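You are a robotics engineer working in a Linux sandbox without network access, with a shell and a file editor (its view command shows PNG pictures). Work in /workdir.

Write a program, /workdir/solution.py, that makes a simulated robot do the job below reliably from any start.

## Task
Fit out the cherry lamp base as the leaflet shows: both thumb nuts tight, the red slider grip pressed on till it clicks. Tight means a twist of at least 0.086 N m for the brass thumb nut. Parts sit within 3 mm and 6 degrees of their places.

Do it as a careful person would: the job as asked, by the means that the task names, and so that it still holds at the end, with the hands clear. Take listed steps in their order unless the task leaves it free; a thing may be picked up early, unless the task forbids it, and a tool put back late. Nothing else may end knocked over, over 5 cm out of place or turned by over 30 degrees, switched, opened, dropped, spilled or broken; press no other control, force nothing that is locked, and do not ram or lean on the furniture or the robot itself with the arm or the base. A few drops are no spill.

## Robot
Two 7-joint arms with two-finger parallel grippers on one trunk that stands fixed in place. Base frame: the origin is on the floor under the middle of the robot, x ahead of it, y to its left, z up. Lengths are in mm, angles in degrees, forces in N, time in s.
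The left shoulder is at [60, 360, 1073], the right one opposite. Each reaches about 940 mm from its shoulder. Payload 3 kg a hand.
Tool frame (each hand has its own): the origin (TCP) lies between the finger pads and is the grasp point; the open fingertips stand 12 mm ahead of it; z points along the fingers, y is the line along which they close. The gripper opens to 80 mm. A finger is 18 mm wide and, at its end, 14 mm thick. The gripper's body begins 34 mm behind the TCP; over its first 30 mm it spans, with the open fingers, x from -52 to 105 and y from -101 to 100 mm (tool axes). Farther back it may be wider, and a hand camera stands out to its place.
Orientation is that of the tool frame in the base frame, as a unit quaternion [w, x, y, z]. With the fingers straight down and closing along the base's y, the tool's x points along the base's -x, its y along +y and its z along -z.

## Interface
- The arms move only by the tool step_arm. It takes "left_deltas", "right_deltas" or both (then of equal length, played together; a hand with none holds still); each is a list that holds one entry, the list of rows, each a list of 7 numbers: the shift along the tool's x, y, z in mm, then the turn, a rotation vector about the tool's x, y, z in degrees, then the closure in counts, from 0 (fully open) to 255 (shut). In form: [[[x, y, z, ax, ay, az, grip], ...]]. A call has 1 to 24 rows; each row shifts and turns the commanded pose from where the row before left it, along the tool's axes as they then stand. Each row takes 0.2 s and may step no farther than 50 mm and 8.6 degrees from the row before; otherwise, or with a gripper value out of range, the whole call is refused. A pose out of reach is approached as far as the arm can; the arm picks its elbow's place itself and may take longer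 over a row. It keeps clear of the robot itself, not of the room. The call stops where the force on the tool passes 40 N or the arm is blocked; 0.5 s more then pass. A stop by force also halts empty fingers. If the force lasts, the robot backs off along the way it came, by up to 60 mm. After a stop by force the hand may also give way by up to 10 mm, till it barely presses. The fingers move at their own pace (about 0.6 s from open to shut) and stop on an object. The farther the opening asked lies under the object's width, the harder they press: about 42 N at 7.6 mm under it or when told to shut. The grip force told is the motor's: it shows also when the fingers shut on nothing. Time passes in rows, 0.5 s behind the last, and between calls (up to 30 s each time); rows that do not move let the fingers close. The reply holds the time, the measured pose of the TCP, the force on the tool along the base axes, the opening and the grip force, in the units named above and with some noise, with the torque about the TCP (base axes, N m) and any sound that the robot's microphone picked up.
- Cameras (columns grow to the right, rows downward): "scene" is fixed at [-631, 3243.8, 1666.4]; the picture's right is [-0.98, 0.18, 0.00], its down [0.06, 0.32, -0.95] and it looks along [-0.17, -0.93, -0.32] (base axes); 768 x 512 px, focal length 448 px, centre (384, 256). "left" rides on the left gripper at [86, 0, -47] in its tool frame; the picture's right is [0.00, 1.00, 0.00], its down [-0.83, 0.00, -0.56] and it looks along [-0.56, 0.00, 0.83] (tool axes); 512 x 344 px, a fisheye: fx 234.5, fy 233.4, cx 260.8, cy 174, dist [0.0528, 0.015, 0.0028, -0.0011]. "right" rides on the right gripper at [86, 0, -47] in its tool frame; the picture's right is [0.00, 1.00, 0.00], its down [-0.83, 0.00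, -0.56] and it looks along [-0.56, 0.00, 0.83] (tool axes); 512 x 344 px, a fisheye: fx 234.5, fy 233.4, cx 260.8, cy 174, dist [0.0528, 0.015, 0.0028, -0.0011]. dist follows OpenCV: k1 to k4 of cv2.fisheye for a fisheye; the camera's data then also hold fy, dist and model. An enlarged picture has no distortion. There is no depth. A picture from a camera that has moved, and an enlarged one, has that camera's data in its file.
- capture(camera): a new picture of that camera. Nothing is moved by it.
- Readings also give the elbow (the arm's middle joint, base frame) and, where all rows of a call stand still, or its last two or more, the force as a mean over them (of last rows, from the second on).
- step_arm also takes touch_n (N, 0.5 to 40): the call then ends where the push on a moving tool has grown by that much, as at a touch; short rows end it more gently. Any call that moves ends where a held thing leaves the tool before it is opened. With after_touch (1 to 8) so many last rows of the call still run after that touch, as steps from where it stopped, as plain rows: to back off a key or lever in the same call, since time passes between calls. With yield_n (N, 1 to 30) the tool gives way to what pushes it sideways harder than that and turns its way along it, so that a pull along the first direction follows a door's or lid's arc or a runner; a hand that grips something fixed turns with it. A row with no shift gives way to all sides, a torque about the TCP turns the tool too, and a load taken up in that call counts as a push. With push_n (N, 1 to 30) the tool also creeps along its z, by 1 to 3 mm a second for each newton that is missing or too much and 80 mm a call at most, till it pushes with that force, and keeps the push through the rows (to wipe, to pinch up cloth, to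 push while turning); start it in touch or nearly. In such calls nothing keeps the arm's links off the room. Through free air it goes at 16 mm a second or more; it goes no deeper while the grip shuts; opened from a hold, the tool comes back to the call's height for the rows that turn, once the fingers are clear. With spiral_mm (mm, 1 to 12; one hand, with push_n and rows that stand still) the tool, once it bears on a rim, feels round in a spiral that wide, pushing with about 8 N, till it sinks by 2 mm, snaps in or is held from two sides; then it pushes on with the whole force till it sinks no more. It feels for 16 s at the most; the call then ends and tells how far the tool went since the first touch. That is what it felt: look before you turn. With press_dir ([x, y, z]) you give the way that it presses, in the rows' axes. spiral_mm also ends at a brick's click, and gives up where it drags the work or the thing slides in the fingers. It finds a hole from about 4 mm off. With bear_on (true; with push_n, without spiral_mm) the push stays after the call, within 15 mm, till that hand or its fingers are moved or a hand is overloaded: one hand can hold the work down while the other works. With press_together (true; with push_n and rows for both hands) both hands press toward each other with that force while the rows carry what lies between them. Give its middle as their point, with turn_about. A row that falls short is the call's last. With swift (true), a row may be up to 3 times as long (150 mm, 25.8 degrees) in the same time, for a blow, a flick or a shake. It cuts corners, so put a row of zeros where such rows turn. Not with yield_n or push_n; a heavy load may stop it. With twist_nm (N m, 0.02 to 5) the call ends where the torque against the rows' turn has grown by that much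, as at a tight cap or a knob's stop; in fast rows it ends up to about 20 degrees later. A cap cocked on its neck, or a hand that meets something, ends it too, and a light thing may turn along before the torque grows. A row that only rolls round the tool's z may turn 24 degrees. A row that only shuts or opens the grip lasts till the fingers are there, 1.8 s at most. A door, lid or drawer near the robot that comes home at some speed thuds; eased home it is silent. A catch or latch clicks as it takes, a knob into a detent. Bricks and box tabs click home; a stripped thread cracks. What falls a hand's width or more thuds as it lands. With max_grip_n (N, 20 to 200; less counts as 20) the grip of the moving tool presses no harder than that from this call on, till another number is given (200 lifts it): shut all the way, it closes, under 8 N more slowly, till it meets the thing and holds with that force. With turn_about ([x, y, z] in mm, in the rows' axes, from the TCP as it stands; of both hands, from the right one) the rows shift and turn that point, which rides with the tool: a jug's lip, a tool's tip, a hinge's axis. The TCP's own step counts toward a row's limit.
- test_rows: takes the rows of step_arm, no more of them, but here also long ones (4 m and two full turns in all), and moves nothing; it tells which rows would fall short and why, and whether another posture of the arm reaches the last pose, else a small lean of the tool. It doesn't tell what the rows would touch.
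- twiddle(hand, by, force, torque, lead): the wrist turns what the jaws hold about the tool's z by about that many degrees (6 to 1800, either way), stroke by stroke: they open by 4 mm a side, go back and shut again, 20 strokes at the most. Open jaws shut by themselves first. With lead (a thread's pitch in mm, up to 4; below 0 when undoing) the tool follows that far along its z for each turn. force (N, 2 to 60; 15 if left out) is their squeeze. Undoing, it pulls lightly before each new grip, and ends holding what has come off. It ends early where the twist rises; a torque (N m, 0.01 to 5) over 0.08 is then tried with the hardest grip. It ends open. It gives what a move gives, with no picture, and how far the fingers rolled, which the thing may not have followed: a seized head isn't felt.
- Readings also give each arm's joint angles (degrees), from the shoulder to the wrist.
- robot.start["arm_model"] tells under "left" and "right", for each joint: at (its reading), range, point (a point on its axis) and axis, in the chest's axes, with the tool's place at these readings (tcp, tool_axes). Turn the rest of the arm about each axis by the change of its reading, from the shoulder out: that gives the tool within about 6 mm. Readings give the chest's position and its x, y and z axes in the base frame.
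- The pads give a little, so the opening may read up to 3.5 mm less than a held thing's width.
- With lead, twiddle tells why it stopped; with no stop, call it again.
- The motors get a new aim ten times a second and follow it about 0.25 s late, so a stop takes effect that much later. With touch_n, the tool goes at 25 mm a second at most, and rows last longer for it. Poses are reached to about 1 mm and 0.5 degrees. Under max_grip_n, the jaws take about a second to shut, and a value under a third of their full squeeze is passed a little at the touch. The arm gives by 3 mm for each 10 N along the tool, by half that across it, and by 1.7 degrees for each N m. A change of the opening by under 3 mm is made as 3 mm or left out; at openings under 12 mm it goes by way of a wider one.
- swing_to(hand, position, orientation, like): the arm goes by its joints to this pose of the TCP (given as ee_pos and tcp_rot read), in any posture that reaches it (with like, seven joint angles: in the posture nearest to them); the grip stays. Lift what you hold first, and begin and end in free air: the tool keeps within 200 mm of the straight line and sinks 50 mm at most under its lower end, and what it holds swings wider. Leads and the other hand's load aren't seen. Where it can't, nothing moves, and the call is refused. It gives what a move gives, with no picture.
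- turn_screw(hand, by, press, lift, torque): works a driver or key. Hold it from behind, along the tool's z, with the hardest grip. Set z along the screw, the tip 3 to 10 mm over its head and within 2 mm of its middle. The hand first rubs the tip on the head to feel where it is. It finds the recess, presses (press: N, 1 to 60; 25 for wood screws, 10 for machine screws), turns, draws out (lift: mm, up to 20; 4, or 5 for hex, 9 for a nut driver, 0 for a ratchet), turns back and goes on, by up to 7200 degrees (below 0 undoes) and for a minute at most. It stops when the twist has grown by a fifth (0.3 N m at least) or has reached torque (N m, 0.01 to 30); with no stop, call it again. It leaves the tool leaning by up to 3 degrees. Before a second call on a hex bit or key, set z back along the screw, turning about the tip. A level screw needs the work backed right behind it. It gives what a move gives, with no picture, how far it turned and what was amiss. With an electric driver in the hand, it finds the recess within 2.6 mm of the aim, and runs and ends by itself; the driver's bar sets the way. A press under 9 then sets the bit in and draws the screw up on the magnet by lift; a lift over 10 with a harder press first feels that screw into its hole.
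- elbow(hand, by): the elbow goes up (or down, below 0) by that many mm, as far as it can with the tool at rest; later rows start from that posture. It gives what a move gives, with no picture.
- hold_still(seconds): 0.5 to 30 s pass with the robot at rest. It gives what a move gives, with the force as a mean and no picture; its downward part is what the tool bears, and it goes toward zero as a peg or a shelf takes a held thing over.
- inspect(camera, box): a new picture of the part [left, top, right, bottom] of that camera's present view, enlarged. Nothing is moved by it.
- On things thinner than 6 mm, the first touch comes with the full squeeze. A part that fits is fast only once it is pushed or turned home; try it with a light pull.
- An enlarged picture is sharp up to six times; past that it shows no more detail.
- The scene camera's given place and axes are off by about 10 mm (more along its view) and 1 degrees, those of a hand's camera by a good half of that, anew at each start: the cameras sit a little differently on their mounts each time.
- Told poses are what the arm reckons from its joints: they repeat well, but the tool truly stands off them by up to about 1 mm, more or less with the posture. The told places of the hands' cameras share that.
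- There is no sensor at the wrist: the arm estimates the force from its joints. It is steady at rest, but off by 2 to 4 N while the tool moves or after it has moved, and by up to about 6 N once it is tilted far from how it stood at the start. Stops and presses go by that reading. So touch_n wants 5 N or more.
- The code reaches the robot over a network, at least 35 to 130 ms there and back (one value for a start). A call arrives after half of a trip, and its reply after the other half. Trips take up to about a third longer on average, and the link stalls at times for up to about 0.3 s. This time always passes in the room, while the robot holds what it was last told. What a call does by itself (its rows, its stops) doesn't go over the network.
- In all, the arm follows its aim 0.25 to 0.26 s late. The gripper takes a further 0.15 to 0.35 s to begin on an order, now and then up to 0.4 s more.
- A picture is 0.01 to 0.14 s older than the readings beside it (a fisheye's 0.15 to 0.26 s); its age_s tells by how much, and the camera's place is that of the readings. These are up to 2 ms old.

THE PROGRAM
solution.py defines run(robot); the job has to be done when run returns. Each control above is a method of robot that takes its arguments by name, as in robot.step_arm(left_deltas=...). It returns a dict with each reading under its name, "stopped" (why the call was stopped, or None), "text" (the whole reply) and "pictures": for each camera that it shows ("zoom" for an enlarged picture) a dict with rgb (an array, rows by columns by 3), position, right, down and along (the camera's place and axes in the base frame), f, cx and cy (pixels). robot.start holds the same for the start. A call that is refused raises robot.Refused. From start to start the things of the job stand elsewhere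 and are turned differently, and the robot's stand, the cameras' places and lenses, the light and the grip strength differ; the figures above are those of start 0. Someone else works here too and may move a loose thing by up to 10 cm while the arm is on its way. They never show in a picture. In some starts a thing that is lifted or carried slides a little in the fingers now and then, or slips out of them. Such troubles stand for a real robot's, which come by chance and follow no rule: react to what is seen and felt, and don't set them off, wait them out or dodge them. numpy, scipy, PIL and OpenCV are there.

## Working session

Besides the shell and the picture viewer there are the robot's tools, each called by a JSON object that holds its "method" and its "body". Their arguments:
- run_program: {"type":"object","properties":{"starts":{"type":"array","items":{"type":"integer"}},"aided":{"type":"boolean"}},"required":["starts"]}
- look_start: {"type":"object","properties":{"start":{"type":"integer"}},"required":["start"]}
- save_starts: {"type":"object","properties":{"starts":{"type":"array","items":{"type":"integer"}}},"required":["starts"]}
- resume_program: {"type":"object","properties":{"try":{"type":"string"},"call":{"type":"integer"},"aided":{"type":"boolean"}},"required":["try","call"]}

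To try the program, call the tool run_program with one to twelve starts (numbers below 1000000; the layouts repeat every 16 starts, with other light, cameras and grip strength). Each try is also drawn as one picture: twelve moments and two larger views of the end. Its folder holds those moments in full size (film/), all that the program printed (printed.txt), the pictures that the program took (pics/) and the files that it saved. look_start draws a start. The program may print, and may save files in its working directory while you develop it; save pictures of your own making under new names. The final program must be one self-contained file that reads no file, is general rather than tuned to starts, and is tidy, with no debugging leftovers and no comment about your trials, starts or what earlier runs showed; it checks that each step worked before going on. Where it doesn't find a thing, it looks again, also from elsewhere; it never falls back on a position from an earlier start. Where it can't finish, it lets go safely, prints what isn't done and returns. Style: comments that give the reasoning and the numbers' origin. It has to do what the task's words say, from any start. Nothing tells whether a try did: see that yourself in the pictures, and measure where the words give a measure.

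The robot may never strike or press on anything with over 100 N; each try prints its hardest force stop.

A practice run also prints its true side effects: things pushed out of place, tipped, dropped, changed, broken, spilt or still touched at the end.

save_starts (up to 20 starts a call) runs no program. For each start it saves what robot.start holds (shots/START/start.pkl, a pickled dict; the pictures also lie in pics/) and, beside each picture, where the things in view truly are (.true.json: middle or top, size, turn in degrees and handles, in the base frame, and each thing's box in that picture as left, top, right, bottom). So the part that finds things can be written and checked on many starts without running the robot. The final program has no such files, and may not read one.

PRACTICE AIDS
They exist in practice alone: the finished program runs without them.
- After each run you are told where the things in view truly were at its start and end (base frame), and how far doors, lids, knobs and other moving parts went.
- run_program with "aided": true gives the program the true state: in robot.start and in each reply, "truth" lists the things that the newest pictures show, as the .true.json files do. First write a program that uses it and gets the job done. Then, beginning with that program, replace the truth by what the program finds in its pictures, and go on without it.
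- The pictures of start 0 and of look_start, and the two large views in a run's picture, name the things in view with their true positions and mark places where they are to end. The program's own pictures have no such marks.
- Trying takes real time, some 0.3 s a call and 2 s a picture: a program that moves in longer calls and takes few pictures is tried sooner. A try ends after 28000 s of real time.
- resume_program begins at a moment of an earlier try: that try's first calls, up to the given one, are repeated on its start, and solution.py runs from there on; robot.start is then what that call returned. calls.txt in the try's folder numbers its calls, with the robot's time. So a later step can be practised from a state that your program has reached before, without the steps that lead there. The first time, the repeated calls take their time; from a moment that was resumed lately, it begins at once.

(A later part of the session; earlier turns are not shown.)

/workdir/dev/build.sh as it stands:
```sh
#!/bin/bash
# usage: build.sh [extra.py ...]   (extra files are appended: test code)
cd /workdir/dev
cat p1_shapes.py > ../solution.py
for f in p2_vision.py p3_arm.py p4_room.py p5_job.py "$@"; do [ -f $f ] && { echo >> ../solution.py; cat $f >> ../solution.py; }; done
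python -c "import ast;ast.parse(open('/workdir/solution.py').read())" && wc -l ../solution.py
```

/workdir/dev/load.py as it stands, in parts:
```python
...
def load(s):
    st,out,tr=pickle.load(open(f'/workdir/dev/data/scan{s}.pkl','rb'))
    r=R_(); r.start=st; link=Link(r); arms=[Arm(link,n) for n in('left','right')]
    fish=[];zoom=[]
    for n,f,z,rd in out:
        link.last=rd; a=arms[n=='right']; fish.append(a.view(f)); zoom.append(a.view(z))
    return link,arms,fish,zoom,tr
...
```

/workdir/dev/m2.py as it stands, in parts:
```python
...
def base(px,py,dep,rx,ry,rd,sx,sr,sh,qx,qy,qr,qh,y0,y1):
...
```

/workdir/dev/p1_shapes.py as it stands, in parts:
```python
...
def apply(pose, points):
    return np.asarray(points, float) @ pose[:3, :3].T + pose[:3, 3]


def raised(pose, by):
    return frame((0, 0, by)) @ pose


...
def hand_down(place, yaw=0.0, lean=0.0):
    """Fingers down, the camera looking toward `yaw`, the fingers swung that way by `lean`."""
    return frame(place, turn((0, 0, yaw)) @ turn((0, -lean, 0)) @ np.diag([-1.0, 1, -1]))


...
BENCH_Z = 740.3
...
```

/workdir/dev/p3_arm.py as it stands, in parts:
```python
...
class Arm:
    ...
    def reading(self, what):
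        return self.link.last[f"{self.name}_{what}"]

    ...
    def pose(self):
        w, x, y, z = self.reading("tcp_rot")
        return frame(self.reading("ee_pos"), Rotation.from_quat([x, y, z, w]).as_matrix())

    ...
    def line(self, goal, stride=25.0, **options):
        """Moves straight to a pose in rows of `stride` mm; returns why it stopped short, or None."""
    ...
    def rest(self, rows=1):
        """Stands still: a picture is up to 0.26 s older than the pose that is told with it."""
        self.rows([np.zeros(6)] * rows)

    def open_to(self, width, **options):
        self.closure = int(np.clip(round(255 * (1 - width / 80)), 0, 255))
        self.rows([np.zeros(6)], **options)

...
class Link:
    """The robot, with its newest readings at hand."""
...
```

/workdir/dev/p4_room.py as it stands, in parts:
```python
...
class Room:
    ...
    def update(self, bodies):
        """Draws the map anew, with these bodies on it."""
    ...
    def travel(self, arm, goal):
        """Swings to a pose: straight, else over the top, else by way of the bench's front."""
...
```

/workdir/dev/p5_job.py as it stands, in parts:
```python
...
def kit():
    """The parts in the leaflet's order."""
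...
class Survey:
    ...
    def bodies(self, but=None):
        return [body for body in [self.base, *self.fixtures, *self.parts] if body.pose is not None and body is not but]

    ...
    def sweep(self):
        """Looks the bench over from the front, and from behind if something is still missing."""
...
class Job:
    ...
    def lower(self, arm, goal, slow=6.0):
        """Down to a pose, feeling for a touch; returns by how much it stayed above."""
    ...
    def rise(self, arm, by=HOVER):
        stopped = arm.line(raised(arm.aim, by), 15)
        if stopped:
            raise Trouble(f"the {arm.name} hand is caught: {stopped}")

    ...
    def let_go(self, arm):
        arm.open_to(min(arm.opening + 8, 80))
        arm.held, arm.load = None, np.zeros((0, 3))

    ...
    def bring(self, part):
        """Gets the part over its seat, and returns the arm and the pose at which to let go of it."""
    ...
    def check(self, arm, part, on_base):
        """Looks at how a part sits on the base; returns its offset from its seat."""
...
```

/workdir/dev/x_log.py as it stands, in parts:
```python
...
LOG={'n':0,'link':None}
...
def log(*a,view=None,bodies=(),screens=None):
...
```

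```bash
cd /workdir/dev && cat p5_job.py x_log.py x_t1.py
```

```text
# ------------------------------------------------------------------------------ the kit

LEANS = (0, *(side * lean for lean in (5, 10, 13, 16, 20, 24, 28, 33, 40) for side in (-1, 1)))
HOVER = 65.0        # this far over a grasp, the part lies in the middle of the camera's picture
LEVEL = (3, 3, 0.3, 0.05, 0.05, 3)      # spread of a pose that is known to stand level


def plain(red, blue):
    return abs(red) < 0.2 and abs(blue) < 0.25


class Part(Body):
    """A part of the kit.

    `widths` are what the fingers close on, across its y and across its x; a round part has one.
    `tip` is how far over its underside the fingertips hold it, `seat` its place in the lamp
    base's frame. `colour` judges log(red / green) and log(blue / green), the mat being grey.
    """

    def __init__(self, name, shape, widths, tip, seat, colour=plain, rest=0.0):
        super().__init__(shape)
        self.name, self.tip, self.seat, self.colour, self.rest = name, tip, frame(seat), colour, rest
        self.round = len(widths) == 1
        self.yaws = np.arange(0, 360, 15 if self.round else 90)
        self.widths = np.resize(widths, len(self.yaws))
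        self.height = shape.tops()[:, 2].max()
        # The liner sinks deeper than the fingers may go: it is let go this far over its seat.
        self.drop = max(0.0, 1.7 - tip - seat[2])
        self.squeeze = 25
        self.done = False
        self.misses = []        # places where a closer look did not find it

    def grasp(self, yaw, lean):
        """The tool's pose in the part's frame: the pads' last 8 mm bear on its middle."""
        angle = np.radians(abs(lean))
        return hand_down((0, 0, self.tip + 4 * np.cos(angle) + 7 * np.sin(angle)), yaw, lean) @ frame((0, 0, -8))

    def turns(self):
        """The turns about its upright axis that leave it as it was."""
        return self.yaws if self.round else np.array([0, 180])

    def spread(self, spread):
        return np.array(spread, float) * (1, 1, 1, 1, 1, 1e-3 if self.round else 1)


def kit():
    """The parts in the leaflet's order."""
    def nut(side):
        return Part("thumb nut", nut_shape(), (15.8,), 4.5, (side * STUD_X, 0, 7.5),
                    lambda red, blue: blue < -0.08 and red - blue > 0.12 and red < 0.45)
    return [Part("pocket liner", liner_shape(), (42.6, 67.0), 18.0, (0, 0, -29.5), lambda red, blue: blue - red > 0.22),
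            Part("dimmer module", module_shape(), (24.1, 56.0), 23.5, (0, 0, -21.8)),
            Part("dimmer insert", insert_shape(), (34.4, 66.8), 2.5, (0, 0, 0.5)),
            Part("switch plate", plate_shape(), (73.0, np.nan), 2.2, (0, 0, 0), rest=PLATE_REST),
            nut(-1), nut(1),
            Part("slider grip", grip_shape(), (26.7, 11.9), 3.5, (0, 0, 11), lambda red, blue: red > 0.2 and blue > -0.2),
            Part("pierced dome", dome_shape(), (47.2,), 8.0, (0, POST_Y, 0))]


def jaws_for(width):
    """The opening with which the fingers come down round a part."""
    return width + (8 if width < 70 else 3.4)


# ------------------------------------------------------------------------------ finding things

class Survey:
    """Finds the bench, the lamp base and the parts, and keeps the room's map up to date."""

    def __init__(self, arms, parts):
        self.arms, self.parts = arms, parts
        self.base = Body(base_shape())
        self.fixtures = []
        self.white = {}
        for arm in arms:
            Fit([], [], camera=(4, 4, 4, 0.6, 0.6, 0.6), finger_views=[arm.first_view]).search()
        self.room = Room(arms, self.find_bench())

    def find_bench(self):
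        views = [arm.first_view for arm in self.arms]
        for roll in (30, -60, 0):
            plan = Plan(flat(0, 0, BENCH_Z), (250, 1250), (-850, 850), 4.0)
            score, pose = plan.matches(views, bench_shape(), 0, np.arange(-70, 71), 1)[0]
            if score > 0.38:
                bench = Body(bench_shape(), pose)
                Fit(views, [(bench, (6, 6, 0.1, 0.01, 0.01, 1))]).refine()
                return bench
            for arm in self.arms:       # turning on the spot is all that is safe while the wall is unknown
                arm.line(arm.aim @ flat(0, 0, 0, roll))
                views.append(arm.capture())
        raise Trouble("the bench with the grey mat is not to be seen")

    def bodies(self, but=None):
        return [body for body in [self.base, *self.fixtures, *self.parts] if body.pose is not None and body is not but]

    def scan(self, from_behind):
        """Pictures all along the bench, 80 mm apart: a wide and an enlarged one from each place."""
        bench = self.room.bench.pose
        heading, lean, xs = (180, -15, range(110, -61, -20)) if from_behind else (0, 0, range(-65, -166, -20))
        stations = {arm: [] for arm in self.arms}
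        for y in range(-170, 471, 80):
            poses = [bench @ hand_down((x, y, 285), heading, lean) for x in xs]
            arm = min(self.arms, key=lambda arm: norm(arm.chain.shoulder - poses[0][:3, 3]))
            stations[arm] += [pose for pose, ok in zip(poses, self.room.reaches(arm, poses)) if ok][:1]
        wide, close = [], []
        for arm in self.arms[::-1]:
            if stations[arm]:
                self.room.park(self.room.other(arm))
                arm.open_to(80)
            for pose in stations[arm]:
                self.room.travel(arm, pose)
                wide.append(arm.capture())
                close.append(arm.zoom((131, 0, 381, 250)))      # all that the fingers leave free
        return wide, close

    def sweep(self):
        """Looks the bench over from the front, and from behind if something is still missing."""
        loose = [part for part in self.parts if not part.done]
        for part in loose:
            part.pose = None
        for from_behind in (False, True):
            wide, close = self.scan(from_behind)
            if not self.find_base(close):
                continue
            if not self.white:
                self.calibrate(close, wide)
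            if not from_behind or not self.room.clutter.any():
                self.room.learn([stereo(a, b) for a, b in zip(wide, wide[1:]) if a.arm is b.arm])
            self.find_parts(close, [part for part in loose if part.pose is None])
            for body in self.bodies():
                self.room.forget(body)
            self.room.update(self.bodies())
            if all(part.pose is not None for part in loose):
                break
        if self.base.pose is None:
            raise Trouble("the lamp base is not to be seen")

    def move_base(self, pose):
        """What is fitted already goes with the base."""
        for part in self.parts:
            if part.done:
                part.pose = pose @ inv(self.base.pose) @ part.pose
        self.base.pose = pose

    def find_base(self, views):
        plan = Plan(self.room.bench.pose, (-230, 260), (-340, 340), 2.0)
        score, pose = plan.matches(views, self.base.shape, BASE_HEIGHT, np.arange(-180, 180, 2), 1)[0]
        if score > 0.27:
            base = Body(self.base.shape, pose)
            Fit(views, [(base, LEVEL)]).refine()
            if self.base.pose is None or norm(apply(inv(self.base.pose) @ base.pose, (60, 0, 0)) - (60, 0, 0)) > 4:
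                self.move_base(base.pose)
        return self.base.pose is not None

    def calibrate(self, views, finger_views):
        """The cameras sit a little differently each time: the base and the fingers tell how."""
        spread = LEVEL
        mat = apply(self.room.bench.pose, [(x, y, 0) for x in range(-150, 150, 15) for y in range(-280, 281, 15)])
        for arm in sorted(self.arms, key=lambda arm: norm(arm.chain.shoulder - self.base.pose[:3, 3])):
            mine = [view for view in views if view.arm is arm] or [arm.first_view]
            Fit(mine, [(self.base, spread)], camera=(2, 2, 2, 0.6, 0.6, 0.6),
                finger_views=[arm.first_view] + [view for view in finger_views if view.arm is arm][:2]).refine(10)
            spread = np.divide(LEVEL, 20)       # the nearer arm has settled where the base is
            grey = np.concatenate([view.colours(mat, [self.base]) for view in mine + [arm.first_view]])
            self.white[arm] = np.median(grey[grey.mean(1) >= np.median(grey.mean(1))], axis=0)
        Fit(views, [(self.room.bench, (6, 6, 0.1, 0.01, 0.01, 1))]).refine(12)

    def coloured_like(self, part, body, views):
        """Whether the body has the part's colour in the picture that shows it best lit."""
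        points = body.tops(3)
        seen = [np.median(colours, axis=0) - self.white[view.arm] for view in views
                for colours in [view.colours(points, [self.base])] if len(colours) > len(points) / 3]
        if not seen:
            return False
        red, green, blue = max(seen, key=np.mean)
        return part.colour(red - green, blue - green)

    def find_parts(self, views, parts):
        """Larger parts first, since the small ones' outlines also fit details of the large."""
        plan = Plan(self.room.bench.pose, (-230, 260), (-340, 480), 1.5)
        for part in sorted(parts, key=lambda part: -np.ptp(part.shape.tops(), axis=0).max()):
            taken = np.any([self.room.footprint(body, 2) for body in self.bodies() if body not in self.fixtures], axis=0)
            yaws = [0] if part.round else np.arange(0, 180, 110 / np.ptp(part.shape.tops()[:, 0]) + 1)
            found = []
            for rest in {0.0, part.rest}:
                for score, pose in plan.matches(views, part.shape, rest, yaws, 10, [self.base]):
                    body = Body(part.shape, pose)
                    under = self.room.footprint(body, 0)
                    if score < 0.2 or taken[under].mean() > 0.2 or np.percentile(self.room.clutter[under], 80) > part.height + rest + 22:
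                        continue
                    score += Fit(views, [(body, part.spread(LEVEL))], self.bodies()).refine(4)
                    score -= 0.15 * sum(norm(place - body.pose[:3, 3]) < 10 for place in part.misses)
                    if score > 0.62 and self.coloured_like(part, body, views):
                        found.append((score, body.pose))
            log('found', part.name, [(round(s, 2), p[:3, 3].round()) for s, p in found])
            if found:
                part.pose = max(found, key=lambda find: find[0])[1]
                if part.pose[2, 3] > BENCH_Z + 6 and not self.fixtures:
                    block = Shape()
                    block.solid((-55, -32, -PLATE_REST), (55, 32, 0))
                    self.fixtures.append(Body(block, part.pose))


# ------------------------------------------------------------------------------ planning

class Planner:
    """Chooses arm and grasp such that the hand has room both where a part is and where it goes."""

    def __init__(self, survey):
        self.survey, self.room = survey, survey.room

    def merits(self, arm, part, pose, leans=LEANS, jaws=jaws_for):
        """For each yaw and lean of the hand on the part at this pose: its clearance, or -inf."""
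        hands = np.array([pose @ part.grasp(yaw, lean) for yaw in part.yaws for lean in leans])
        widths = np.repeat(part.widths, len(leans))
        merit = np.full(len(hands), -np.inf)
        sound = np.isfinite(widths)
        for lift in (0, HOVER):
            if sound.any():
                sound[sound] = self.room.reaches(arm, raised(hands[sound], lift))
        for width in set(widths[sound]):
            some = sound & (widths == width)
            kept = self.room.clearance(hands[some], jaws(width))
            merit[some] = np.where(kept > 0, 11 - 11 / kept.clip(1), -np.inf)
        # Upright is the surest hold; and from the robot's side the camera has the best light.
        facing = -hands[:, :2, 0] @ self.room.bench.pose[:2, 0]
        lean = np.abs(np.tile(leans, len(part.yaws)))
        merit += 0.4 * facing - 0.1 * lean - 1.2 * (lean > 0)
        return merit.reshape(len(part.yaws), len(leans))

    def carry(self, part, here, there):
        """Pairs the merits at both ends; returns the merit, the grasp's numbers and the part's turn."""
        shifts = np.searchsorted(part.yaws, part.turns())
        both = np.array([np.minimum(here, np.roll(there, -shift, 0)) + 0.2 * (here + np.roll(there, -shift, 0))
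                         for shift in shifts])
        turned, yaw, lean = np.unravel_index(both.argmax(), both.shape)
        return both.max(), yaw, lean, part.turns()[turned]

    def spots(self, part):
        """Free places on the mat, the roomiest first."""
        room = self.room
        free = ndimage.distance_transform_edt(room.heights < 1) * room.CELL
        places = apply(room.bench.pose, [(x, y, 0) for x in range(-160, 131, 15) for y in range(-220, 271, 15)])
        gaps = free[room.cells(places)[0]] - norm(part.shape.tops()[:, :2], axis=1).max()
        chosen = []
        for place, gap in sorted(zip(places, gaps), key=lambda pair: -pair[1]):
            if gap > 8 and all(norm(place - other) > 45 for other in chosen):
                chosen.append(place)
        return chosen[:16]

    def plan(self, part, seat):
        """Returns the arm, the grasp, its width, and the pose that the part is to be brought to.

        That is its seat or, where no grasp serves at both ends, a place on the mat to change over.
        """
        self.room.update(self.survey.bodies(part))
        arms = self.survey.arms
        here = {arm: self.merits(arm, part, part.pose) for arm in arms}
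        there = {arm: self.merits(arm, part, seat) for arm in arms}
        for merit in there.values():        # a nut is screwed on about the tool's axis
            merit[:, np.abs(LEANS) > (0 if part.name == "thumb nut" else 20)] = -np.inf
        ways = [(*self.carry(part, here[arm], there[arm]), arm, seat) for arm in arms]
        if max(way[0] for way in ways) < 1.2 * max(merit.max() for merit in here.values()) - 3:
            heading = yaw_of(self.room.bench.pose)
            for place in self.spots(part):
                for yaw in [0] if part.round else (0, 45, 90, 135):
                    spot = flat(*place, heading + yaw)
                    between = {arm: self.merits(arm, part, spot) for arm in arms}
                    onward = max(self.carry(part, between[arm], there[arm])[0] for arm in arms)
                    for arm in arms:
                        merit, *way = self.carry(part, here[arm], between[arm])
                        ways.append((min(merit, onward) + 0.1 * onward - 3, *way, arm, spot))
                if max(way[0] for way in ways) > 1.2 * max(merit.max() for merit in here.values()) - 3:
                    break
        merit, yaw, lean, turned, arm, goal = max(ways, key=lambda way: way[0])
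        if merit == -np.inf:
            raise Trouble(f"no hand has the room and the reach to take the {part.name} to its place")
        grasp = part.grasp(part.yaws[yaw], LEANS[lean])
        log('plan', part.name, arm.name, 'merit', round(merit, 1), 'yaw', round(wrap(yaw_of(part.pose) + part.yaws[yaw])), 'lean', LEANS[lean],
            'clear', self.room.clearance([part.pose @ grasp, goal @ flat(0, 0, 0, turned) @ grasp], jaws_for(part.widths[yaw])),
            'to', 'seat' if goal is seat else goal[:2, 3].round(), round(wrap(yaw_of(goal) + turned + part.yaws[yaw])))
        return arm, grasp, part.widths[yaw], goal @ flat(0, 0, 0, turned), goal is seat


# ------------------------------------------------------------------------------ handling

TOUCH = 8.0         # N; the arm's estimate of the force is off by up to 6
IN_HAND = (2.0, 0.5, 2.0, 1.0, 3.0, 1.0)        # spread of a part's pose between the pads


class Job:
    def __init__(self, robot):
        self.link = Link(robot)
        self.arms = [Arm(self.link, name) for name in ("left", "right")]
        self.parts = kit()
        self.survey = Survey(self.arms, self.parts)
        self.room, self.base = self.survey.room, self.survey.base
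        self.planner = Planner(self.survey)

    def outline(self, body, margin):
        points = apply(body.pose, np.array(body.shape.pieces)[:, 2])
        return np.concatenate([points + step for step in margin * np.r_[np.eye(3)[:2], -np.eye(3)[:2]]])

    def sight(self, arm, part):
        """Takes a close look at a part that lies free; says whether it is there."""
        view = arm.zoom_on(self.outline(part, 12))
        seen = Body(part.shape, part.pose)
        support = Fit([view], [(seen, part.spread(LEVEL))], self.survey.bodies(part)).search()
        log('sight', part.name, round(support, 2), six(inv(part.pose) @ seen.pose), view=view, bodies=[seen])
        if support < 0.4 or not self.survey.coloured_like(part, seen, [view]):
            return False
        part.pose = seen.pose
        return True

    def lower(self, arm, goal, slow=6.0):
        """Down to a pose, feeling for a touch; returns by how much it stayed above."""
        stopped = None
        if arm.aim[2, 3] - goal[2, 3] > slow + 1:
            stopped = arm.line(raised(goal, slow), 5, touch_n=TOUCH)
        if not stopped:
            stopped = arm.line(goal, 1.3, touch_n=TOUCH)
        log('lower', six(inv(goal) @ arm.pose), arm.reading('force'), stopped)
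        return arm.pose[2, 3] - goal[2, 3]

    def rise(self, arm, by=HOVER):
        stopped = arm.line(raised(arm.aim, by), 15)
        if stopped:
            raise Trouble(f"the {arm.name} hand is caught: {stopped}")

    def pick(self, part, seat):
        """Takes a part up. Returns the arm, where the part is to go, and whether that is its seat."""
        for _ in range(4):
            if part.pose is None:
                self.survey.sweep()
            if part.pose is None:
                raise Trouble(f"the {part.name} is not to be seen")
            arm, grasp, width, goal, final = self.planner.plan(part, seat)
            self.room.park(self.room.other(arm))
            arm.open_to(jaws_for(width))
            self.room.update(self.survey.bodies())
            self.room.travel(arm, raised(part.pose @ grasp, HOVER))
            self.room.update(self.survey.bodies(part))
            expected = part.pose
            if not self.sight(arm, part):
                part.misses.append(part.pose[:3, 3])
                part.pose = None
            elif norm((part.pose - expected)[:3, 3]) < 3:
                break
        else:
            raise Trouble(f"the {part.name} is never where it was seen")
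        hand = part.pose @ grasp
        arm.line(raised(hand, HOVER - 20))
        short = self.lower(arm, hand)
        if short > 1.5:
            raise Trouble(f"the fingers landed {short:.0f} mm too high at the {part.name}")
        arm.open_to(0, max_grip_n=part.squeeze)
        log('closed', arm.opening, width, arm.reading('grasp_force'), six(inv(hand) @ arm.pose), arm.reading('force'))
        if not -4 < arm.opening - width < 1.5:
            raise Trouble(f"the fingers closed to {arm.opening:.1f} mm on the {part.name}, not to {width}")
        arm.held = inv(arm.pose) @ part.pose
        arm.held[1, 3] = grasp_back = inv(grasp)[1, 3]
        arm.load = apply(arm.held, np.array(part.shape.pieces)[:, 2])
        part.pose = None
        self.rise(arm)
        return arm, goal, final

    def look_at_load(self, arm, part):
        """Measures how the part sits between the pads."""
        seen = Body(part.shape, arm.pose @ arm.held)
        view = arm.zoom_on(self.outline(seen, 5), most=344)
        sideways = abs(arm.held[1, 0]) > 0.7
        spread = np.array(IN_HAND)[[1, 0, 2, 4, 3, 5]] if sideways else IN_HAND
        support = Fit([view], [(seen, (2, 2, 2, 3, 3, 1e-3) if part.round else spread)]).search()
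        log('load', part.name, round(support, 2), six(inv(arm.held) @ inv(view.tool) @ seen.pose), arm.opening, view=view, bodies=[seen])
        if support < 0.35:
            raise Trouble(f"the {part.name} is not in the fingers")
        arm.held = inv(view.tool) @ seen.pose

    def look_at_base(self, arm, screens=()):
        view = arm.zoom_on(apply(self.base.pose, [(x, y, 0) for x in (-70, 70) for y in (-55, 85)]), most=300)
        fitted = [part for part in self.parts if part.done]
        seen = Body(self.base.shape, self.base.pose)
        support = Fit([view], [(seen, (1.5, 1.5, 0.4, 0.1, 0.1, 0.6))], fitted + list(screens)).refine(10)
        log('base', round(support, 2), six(inv(self.base.pose) @ seen.pose), view=view, bodies=[seen], screens=fitted + list(screens) + [seen])
        if support < 0.25:
            raise Trouble("the lamp base is not where it was")
        self.survey.move_base(seen.pose)
        return view

    def let_go(self, arm):
        arm.open_to(min(arm.opening + 8, 80))
        arm.held, arm.load = None, np.zeros((0, 3))

    def put_down(self, arm, part, goal):
        self.room.travel(arm, raised(goal @ inv(arm.held), HOVER))
        self.look_at_load(arm, part)
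        hand = goal @ inv(arm.held)
        arm.line(raised(hand, HOVER - 20))
        self.lower(arm, raised(hand, -0.3))
        part.pose = goal
        self.let_go(arm)
        self.rise(arm)

    def bring(self, part):
        """Gets the part over its seat, and returns the arm and the pose at which to let go of it."""
        for _ in range(3):
            arm, goal, final = self.pick(part, raised(self.base.pose @ part.seat, part.drop))
            if final:
                break
            self.put_down(arm, part, goal)
        on_base = inv(self.base.pose) @ goal
        self.room.travel(arm, raised(goal @ inv(arm.held), HOVER))
        self.look_at_load(arm, part)
        self.look_at_base(arm, [Body(part.shape, arm.pose @ arm.held)])
        hand = self.base.pose @ on_base @ inv(arm.held)
        arm.line(raised(hand, HOVER - 15))
        return arm, hand, on_base

    def check(self, arm, part, on_base):
        """Looks at how a part sits on the base; returns its offset from its seat."""
        seat = self.base.pose @ raised(on_base, -part.drop)
        seen = Body(part.shape, seat)
        view = arm.zoom_on(self.outline(seen, 8), most=344)
        others = [self.base] + [other for other in self.parts if other.done]
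        support = Fit([view], [(seen, part.spread((0.7, 0.7, 3, 1.5, 1.5, 1.5)))], others).search()
        log('check', part.name, round(support, 2), six(inv(seat) @ seen.pose), view=view, bodies=[seen], screens=others + [seen])
        part.pose = seat

# ---- development logging
import pickle
np.set_printoptions(suppress=True,linewidth=200,precision=2)
LOG={'n':0,'link':None}
def six(p): return np.r_[p[:3,3],turn_vector(p[:3,:3])].round(2)
def log(*a,view=None,bodies=(),screens=None):
    if view is not None:
        LOG['n']+=1; k=1
        im=np.ascontiguousarray((255*(view.rgb[...,::-1]/255)**0.7).astype(np.uint8))
        for b in bodies:
            p=apply(b.pose,b.edges(view.pose[:3,3])); p=p[view.sees(p[:,::2],bodies if screens is None else screens).all(1)]
            for q in view.project(p): cv2.polylines(im,[(q[1:4]*16).astype(np.int32)],False,(0,255,0),1,cv2.LINE_AA,4)
        cv2.imwrite(f"o{LOG['n']:03d}_{a[0]}.jpg",im[::-1,::-1])
        pickle.dump(dict(data=view.data,opening=view.opening,error=view.arm.camera_error,mount=view.arm.camera_mount,poses=[b.pose for b in bodies],what=a[:2]),open(f"o{LOG['n']:03d}_{a[0]}.pkl",'wb'))
        a=a+(f"#{LOG['n']}",)
    print(f"[{LOG['link'].last['clock']:.0f} c{LOG['link'].calls}]" if LOG['link'] else '',*a)
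_call=Link.call
def _logged(self,tool,**k):
    LOG['link']=self; self.calls=getattr(self,'calls',0)+1
    r=_call(self,tool,**k)
    t=r.get('text','')
    for line in t.split('\n'):
        if any(w in line.lower() for w in ('sound','click','thud','crack','heard')): print('   TEXT:',line[:300])
    return r
Link.call=_logged
def run(robot):
    job=Job(robot); job.survey.sweep()
    for part in job.parts[:4]:
        arm,hand,on_base=job.bring(part)
        job.lower(arm,hand,14)
        job.let_go(arm); job.rise(arm); job.check(arm,part,on_base); part.done=True
```

```bash
cd /workdir/runs/015_start1 && ls && cat printed.txt && cat calls.txt | cut -c1-160
```

```text
calls.txt
film
film.png
o001_sight.jpg
o001_sight.pkl
o002_load.jpg
o002_load.pkl
o003_base.jpg
o003_base.pkl
o004_check.jpg
o004_check.pkl
o005_sight.jpg
o005_sight.pkl
o006_load.jpg
o006_load.pkl
o007_base.jpg
o007_base.pkl
o008_check.jpg
o008_check.pkl
o009_sight.jpg
o009_sight.pkl
o010_load.jpg
o010_load.pkl
o011_base.jpg
o011_base.pkl
o012_check.jpg
o012_check.pkl
o013_sight.jpg
o013_sight.pkl
pics
printed.txt
solution.py
[25 c31] found switch plate [(np.float64(0.73), array([ 799., -416.,  740.])), (np.float64(0.98), array([ 791., -412.,  752.]))]
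[25 c31] found dimmer module [(np.float64(1.01), array([789.,  16., 740.]))]
[25 c31] found pocket liner [(np.float64(1.17), array([ 630., -115.,  741.]))]
[25 c31] found dimmer insert [(np.float64(1.44), array([631.,  71., 741.])), (np.float64(0.8), array([637.,  62., 741.])), (np.float64(0.75), array([623.,  82., 741.]))]
[25 c31] found pierced dome [(np.float64(1.08), array([ 560., -326.,  740.]))]
[25 c31] found slider grip [(np.float64(1.21), array([ 641., -261.,  740.])), (np.float64(0.88), array([ 928., -280.,  740.])), (np.float64(0.9), array([ 928., -272.,  740.])), (np.float64(0.87), array([ 644., -263.,  740.])), (np.float64(0.86), array([ 928., -264.,  740.]))]
[25 c31] found thumb nut [(np.float64(1.08), array([ 622., -443.,  740.])), (np.float64(0.89), array([ 695., -431.,  740.]))]
[25 c31] found thumb nut [(np.float64(0.89), array([ 695., -431.,  740.]))]
[25 c31] plan pocket liner right merit 11.0 yaw 11 lean 0 clear [12.  3.] to seat 81
[46 c35] sight pocket liner 0.52 [ 0.58 -0.16 -0.25 -0.    0.01  0.01] #1
[50 c38] lower [ 0.3  -0.29  0.22 -0.13  0.1   0.24] [0.4, -1.2, 2.0] None
[52 c39] closed 42.0 42.6 24.8 [ 0.3  -0.29  0.22 -0.13  0.1   0.24] [0.4, -1.3, 1.8]
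[56 c42] load pocket liner 0.51 [ 1.01  0.02  0.01  0.23  0.03 -0.07] 42.0 #2
[56 c43] base 0.66 [-0.46  1.34  0.37  0.01 -0.01 -0.07] #3
[60 c45] lower [ -0.69  -0.4  -15.27   0.2   -0.11   0.15] [1.2, -0.4, 2.3] stopped in row 8 (right hand): the force on the tool changed by as much as was asked; the commanded pose now lies on the row's line, as far along as the tool got
[63 c48] check pocket liner 0.45 [ 0.39 -0.29 -2.04  0.48 -0.66  0.77] #4
[63 c48] plan dimmer module right merit 8.2 yaw -2 lean 20 clear [12.  5.] to seat 81
[69 c51] sight dimmer module 0.69 [-0.87  0.03  0.17 -0.   -0.   -0.03] #5
[74 c54] lower [-0.23  0.51  0.48 -0.16 -0.03  0.12] [0.9, -1.0, 3.1] None
[75 c55] closed 24.4 24.1 25.7 [-0.23  0.51  0.48 -0.05 -0.03  0.1 ] [1.2, -1.0, 3.2]
[80 c58] load dimmer module 0.59 [ 0.41  0.01  0.23 -0.18 -0.48 -0.27] 24.4 #6
[80 c59] base 0.68 [ 0.39 -0.06  0.08  0.01 -0.01  0.02] #7
[87 c62] lower [-0.13 -0.05  0.05 -0.08  0.15  0.06] [1.7, -1.9, 1.6] None
[90 c65] check dimmer module 0.66 [ 0.09 -0.12 -0.57 -0.25 -0.26 -0.01] #8
[90 c65] plan dimmer insert right merit 10.9 yaw -55 lean 0 clear [12.  3.] to seat 81
[96 c68] sight dimmer insert 0.78 [-0.03 -1.03 -0.05  0.   -0.01 -0.17] #9
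[101 c71] lower [ 0.15  0.76  0.66 -0.05 -0.11 -0.2 ] [0.1, -1.2, 1.2] None
[102 c72] closed 33.9 34.4 25.0 [ 0.07  0.7   0.56 -0.05 -0.11 -0.2 ] [-0.2, -1.7, 0.6]
[109 c75] load dimmer insert 0.75 [-1.23  0.12  0.14  0.12 -0.23 -0.02] 33.9 #10
[109 c76] base 0.69 [-0.27 -0.34 -0.01 -0.01 -0.01  0.06] #11
[115 c79] lower [-0.59 -0.46 -0.27 -0.02  0.16 -0.27] [0.5, -0.8, 1.4] None
[118 c82] check dimmer insert 0.77 [ 0.16  0.97  0.2  -0.08 -0.44  0.19] #12
[118 c82] plan switch plate right merit 11.0 yaw 0 lean 0 clear [12.  3.] to seat 81
[122 c85] sight switch plate 0.7 [-0.75 -0.45  0.04  0.   -0.   -0.07] #13
[127 c88] lower [ 0.1  -0.33  0.23  0.11  0.23  0.03] [0.0, -2.8, -0.1] None
[129 c89] closed 61.6 73.0 25.7 [ 0.1  -0.23  0.33  0.11  0.23  0.03] [-0.2, -2.7, -0.2]
Traceback (most recent call last):
  File "solution.py", line 1483, in run
    arm,hand,on_base=job.bring(part)
                     ~~~~~~~~~^^^^^^
  File "solution.py", line 1431, in bring
    arm, goal, final = self.pick(part, raised(self.base.pose @ part.seat, part.drop))
                       ~~~~~~~~~^^^^^^^^^^^^^^^^^^^^^^^^^^^^^^^^^^^^^^^^^^^^^^^^^^^^^
  File "solution.py", line 1383, in pick
    raise Trouble(f"the fingers closed to {arm.opening:.1f} mm on the {part.name}, not to {width}")
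<run_path>.Trouble: the fingers closed to 61.6 mm on the switch plate, not to 73.0
1 3.1 s swing_to
2 3.9 s step_arm
3 6.3 s swing_to
4 6.4 s capture
5 6.5 s inspect
6 7.5 s swing_to
7 7.6 s capture
8 7.8 s inspect
9 9.6 s swing_to
10 9.7 s capture
11 9.8 s inspect
12 11.5 s swing_to
13 11.6 s capture
14 11.7 s inspect
15 12.8 s swing_to
16 12.9 s capture
17 13.0 s inspect
18 16.4 s swing_to
19 17.2 s step_arm
20 20.5 s swing_to
21 20.7 s capture
22 20.9 s inspect
23 22.8 s swing_to
24 22.9 s capture
25 22.9 s inspect
26 24.0 s swing_to
27 24.1 s capture
28 24.1 s inspect
29 25.3 s swing_to
30 25.4 s capture
31 25.5 s inspect
32 40.6 s swing_to
33 41.8 s step_arm
34 45.5 s swing_to
35 45.6 s inspect
36 46.6 s step_arm
37 48.8 s step_arm
38 50.4 s step_arm
39 51.8 s step_arm
40 53.4 s step_arm
41 56.0 s swing_to
42 56.1 s inspect
43 56.3 s inspect
44 57.9 s step_arm
45 60.4 s step_arm
46 61.6 s step_arm
47 63.2 s step_arm
48 63.3 s inspect
49 65.3 s step_arm
50 68.8 s swing_to
51 68.9 s inspect
52 69.9 s step_arm
53 72.1 s step_arm
54 73.7 s step_arm
55 75.1 s step_arm
56 76.7 s step_arm
57 80.5 s swing_to
58 80.7 s inspect
59 80.8 s inspect
60 81.7 s step_arm
61 83.8 s step_arm
62 86.7 s step_arm
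63 87.9 s step_arm
64 89.5 s step_arm
65 89.6 s inspect
66 91.4 s step_arm
67 96.4 s swing_to
68 96.6 s inspect
69 97.5 s step_arm
70 99.7 s step_arm
71 101.3 s step_arm
72 102.5 s step_arm
73 104.1 s step_arm
74 108.6 s swing_to
75 108.7 s inspect
76 108.8 s inspect
77 109.8 s step_arm
78 112.1 s step_arm
79 114.9 s step_arm
80 116.0 s step_arm
81 117.7 s step_arm
82 117.8 s inspect
83 119.0 s step_arm
84 121.5 s swing_to
85 121.6 s inspect
86 123.4 s step_arm
87 125.6 s step_arm
88 127.2 s step_arm
89 129.0 s step_arm
```

```bash
cd /workdir/runs/015_start1 && cat ../../dev/mont.py; python -c "
import cv2,glob,numpy as np
fs=sorted(glob.glob('o*.jpg'))
ims=[cv2.imread(f) for f in fs]
print([i.shape for i in ims])
ims=[cv2.resize(i,(500,500)) for i in ims[:12]]
cv2.imwrite('/tmp/m.png',np.vstack([np.hstack(ims[i:i+4]) for i in (0,4,8)]))
"
```

```text
import cv2,numpy as np
def mont(imgs,cols,size=None,labels=None):
    out=[]
    for i,im in enumerate(imgs):
        im=np.ascontiguousarray(im)
        if im.ndim==2: im=cv2.cvtColor(im,cv2.COLOR_GRAY2BGR)
        if size: im=cv2.resize(im,size,interpolation=cv2.INTER_AREA if im.shape[1]>size[0] else cv2.INTER_CUBIC)
        if labels: cv2.putText(im,str(labels[i]),(4,14),0,0.45,(0,255,255),1)
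        out.append(im)
    while len(out)%cols: out.append(np.zeros_like(out[0]))
    return np.vstack([np.hstack(out[i:i+cols]) for i in range(0,len(out),cols)])
[(512, 512, 3), (512, 512, 3), (512, 512, 3), (512, 512, 3), (512, 512, 3), (512, 512, 3), (512, 512, 3), (512, 512, 3), (512, 512, 3), (512, 512, 3), (512, 512, 3), (512, 512, 3), (512, 512, 3)]
```

View /tmp/m.png

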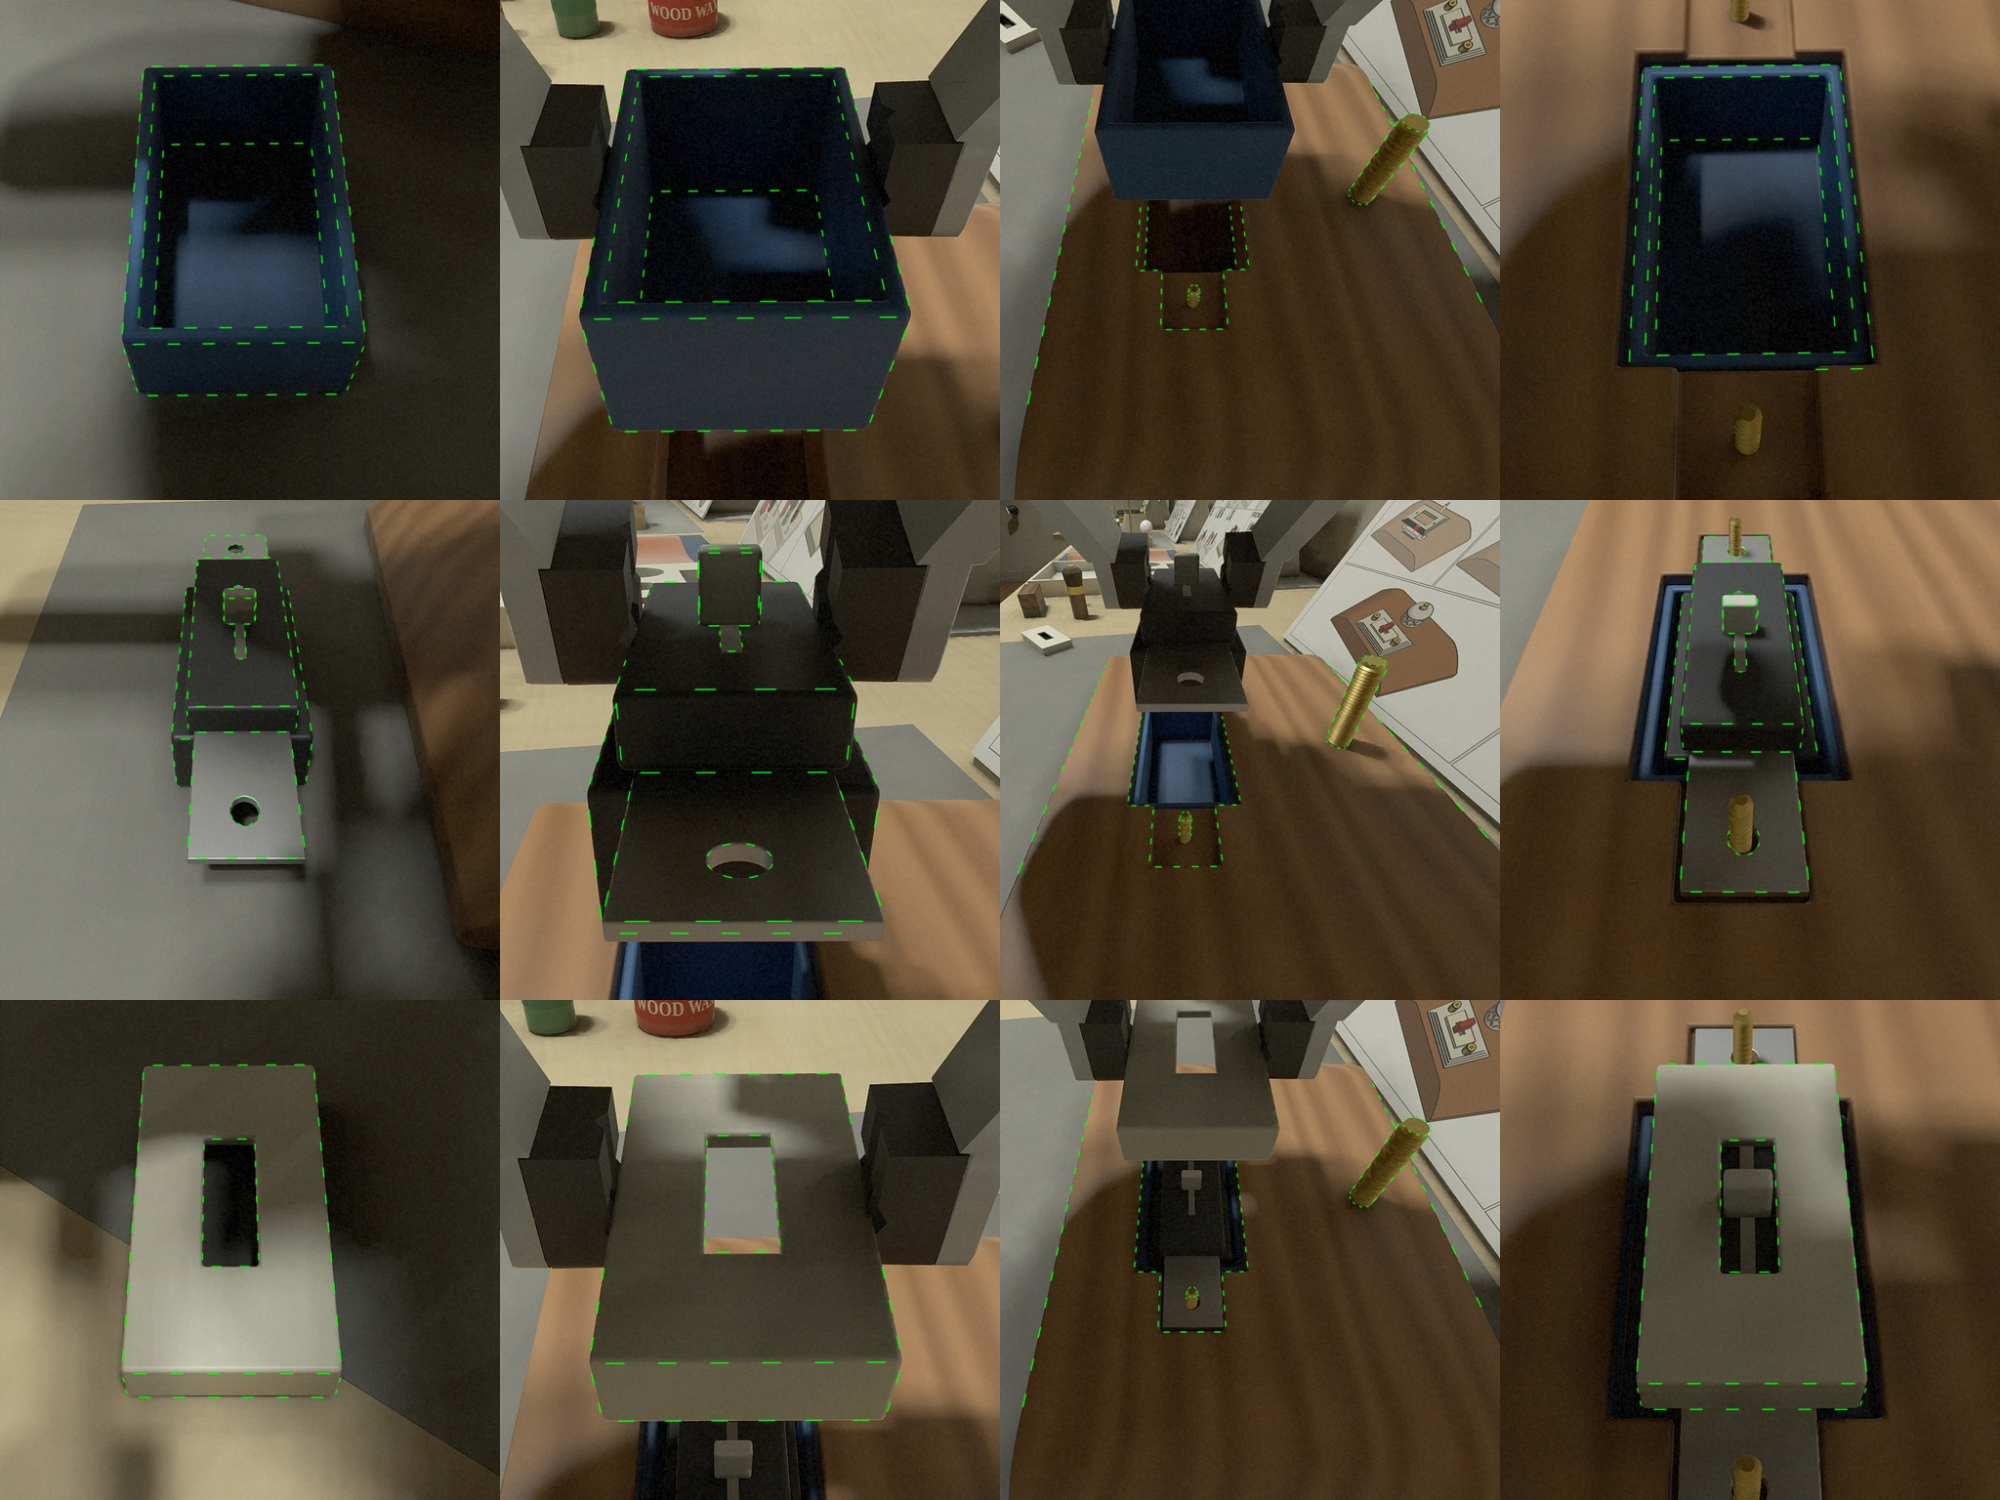

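View /workdir/runs/015_start1/film.png

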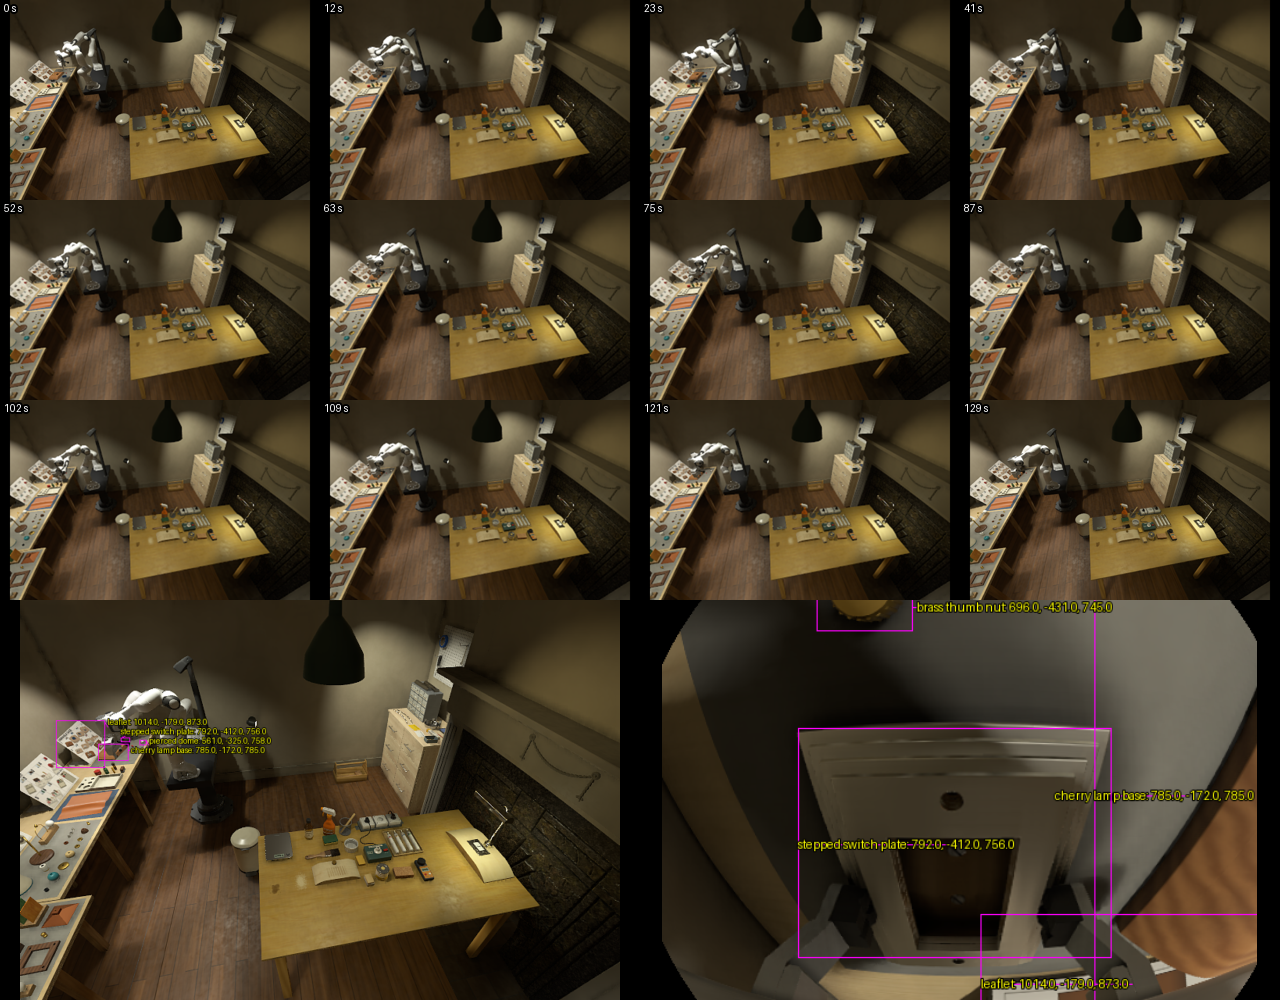

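```bash
cd /workdir/dev && cat >> x_log.py <<'EOF'

class _P(pickle.Pickler):
    def persistent_id(self,o):
        if LOG['link'] is not None and o is LOG['link'].robot: return ('robot',)
        if isinstance(o,type) and globals().get(o.__name__) is o and o.__module__==Link.__module__: return ('g',o.__name__)
        if type(o).__name__=='function' and o.__module__==Link.__module__: return ('f',o.__name__)
        return None
def checkpoint(job,name=''):
    with open(f"state_c{job.link.calls}.pkl",'wb') as f: _P(f).dump(job)
    log('checkpoint',name)
def restore(robot,path):
    class U(pickle.Unpickler):
        def persistent_load(self,p):
            return robot if p[0]=='robot' else globals().get(p[1])
    job=U(open(path,'rb')).load()
    for old,new in zip(job.parts,kit()):
        keep={k:getattr(old,k) for k in ('pose','done','misses') if hasattr(old,k)}
        old.__class__=new.__class__; old.__dict__.update(new.__dict__); old.__dict__.update(keep)
    job.link.last=robot.start; LOG['link']=job.link
    return job
EOF
cat > x_t1.py <<'EOF'
def run(robot):
    job=Job(robot); job.survey.sweep(); checkpoint(job,'surveyed')
    for part in job.parts[:3]:
        arm,hand,on_base=job.bring(part); checkpoint(job,'over '+part.name)
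        job.lower(arm,hand,14)
        job.let_go(arm); job.rise(arm); job.check(arm,part,on_base); part.done=True
        checkpoint(job,part.name)
    # touch tests on the mat and on the base
    for place,z in ((np.array([630,-200.]),BENCH_Z),(apply(job.base.pose,(0,-40,0))[:2],job.base.pose[2,3])):
        for w in (30,):
            arm.open_to(w)
            job.room.update(job.survey.bodies())
            job.room.travel(arm,hand_down((*place,z+70),0))
            arm.line(hand_down((*place,z+16),0),10)
            for i in range(10):
                arm.line(raised(arm.aim,-1)); arm.rest(3)
                f=arm.reading('force')
                log('touch',round(arm.aim[2,3]-z,2),round(arm.pose[2,3]-z,2),f)
                if abs(f[2])>9: break
            job.rise(arm)
EOF
./build.sh x_log.py x_t1.py
```

```text
1519 ../solution.py
```

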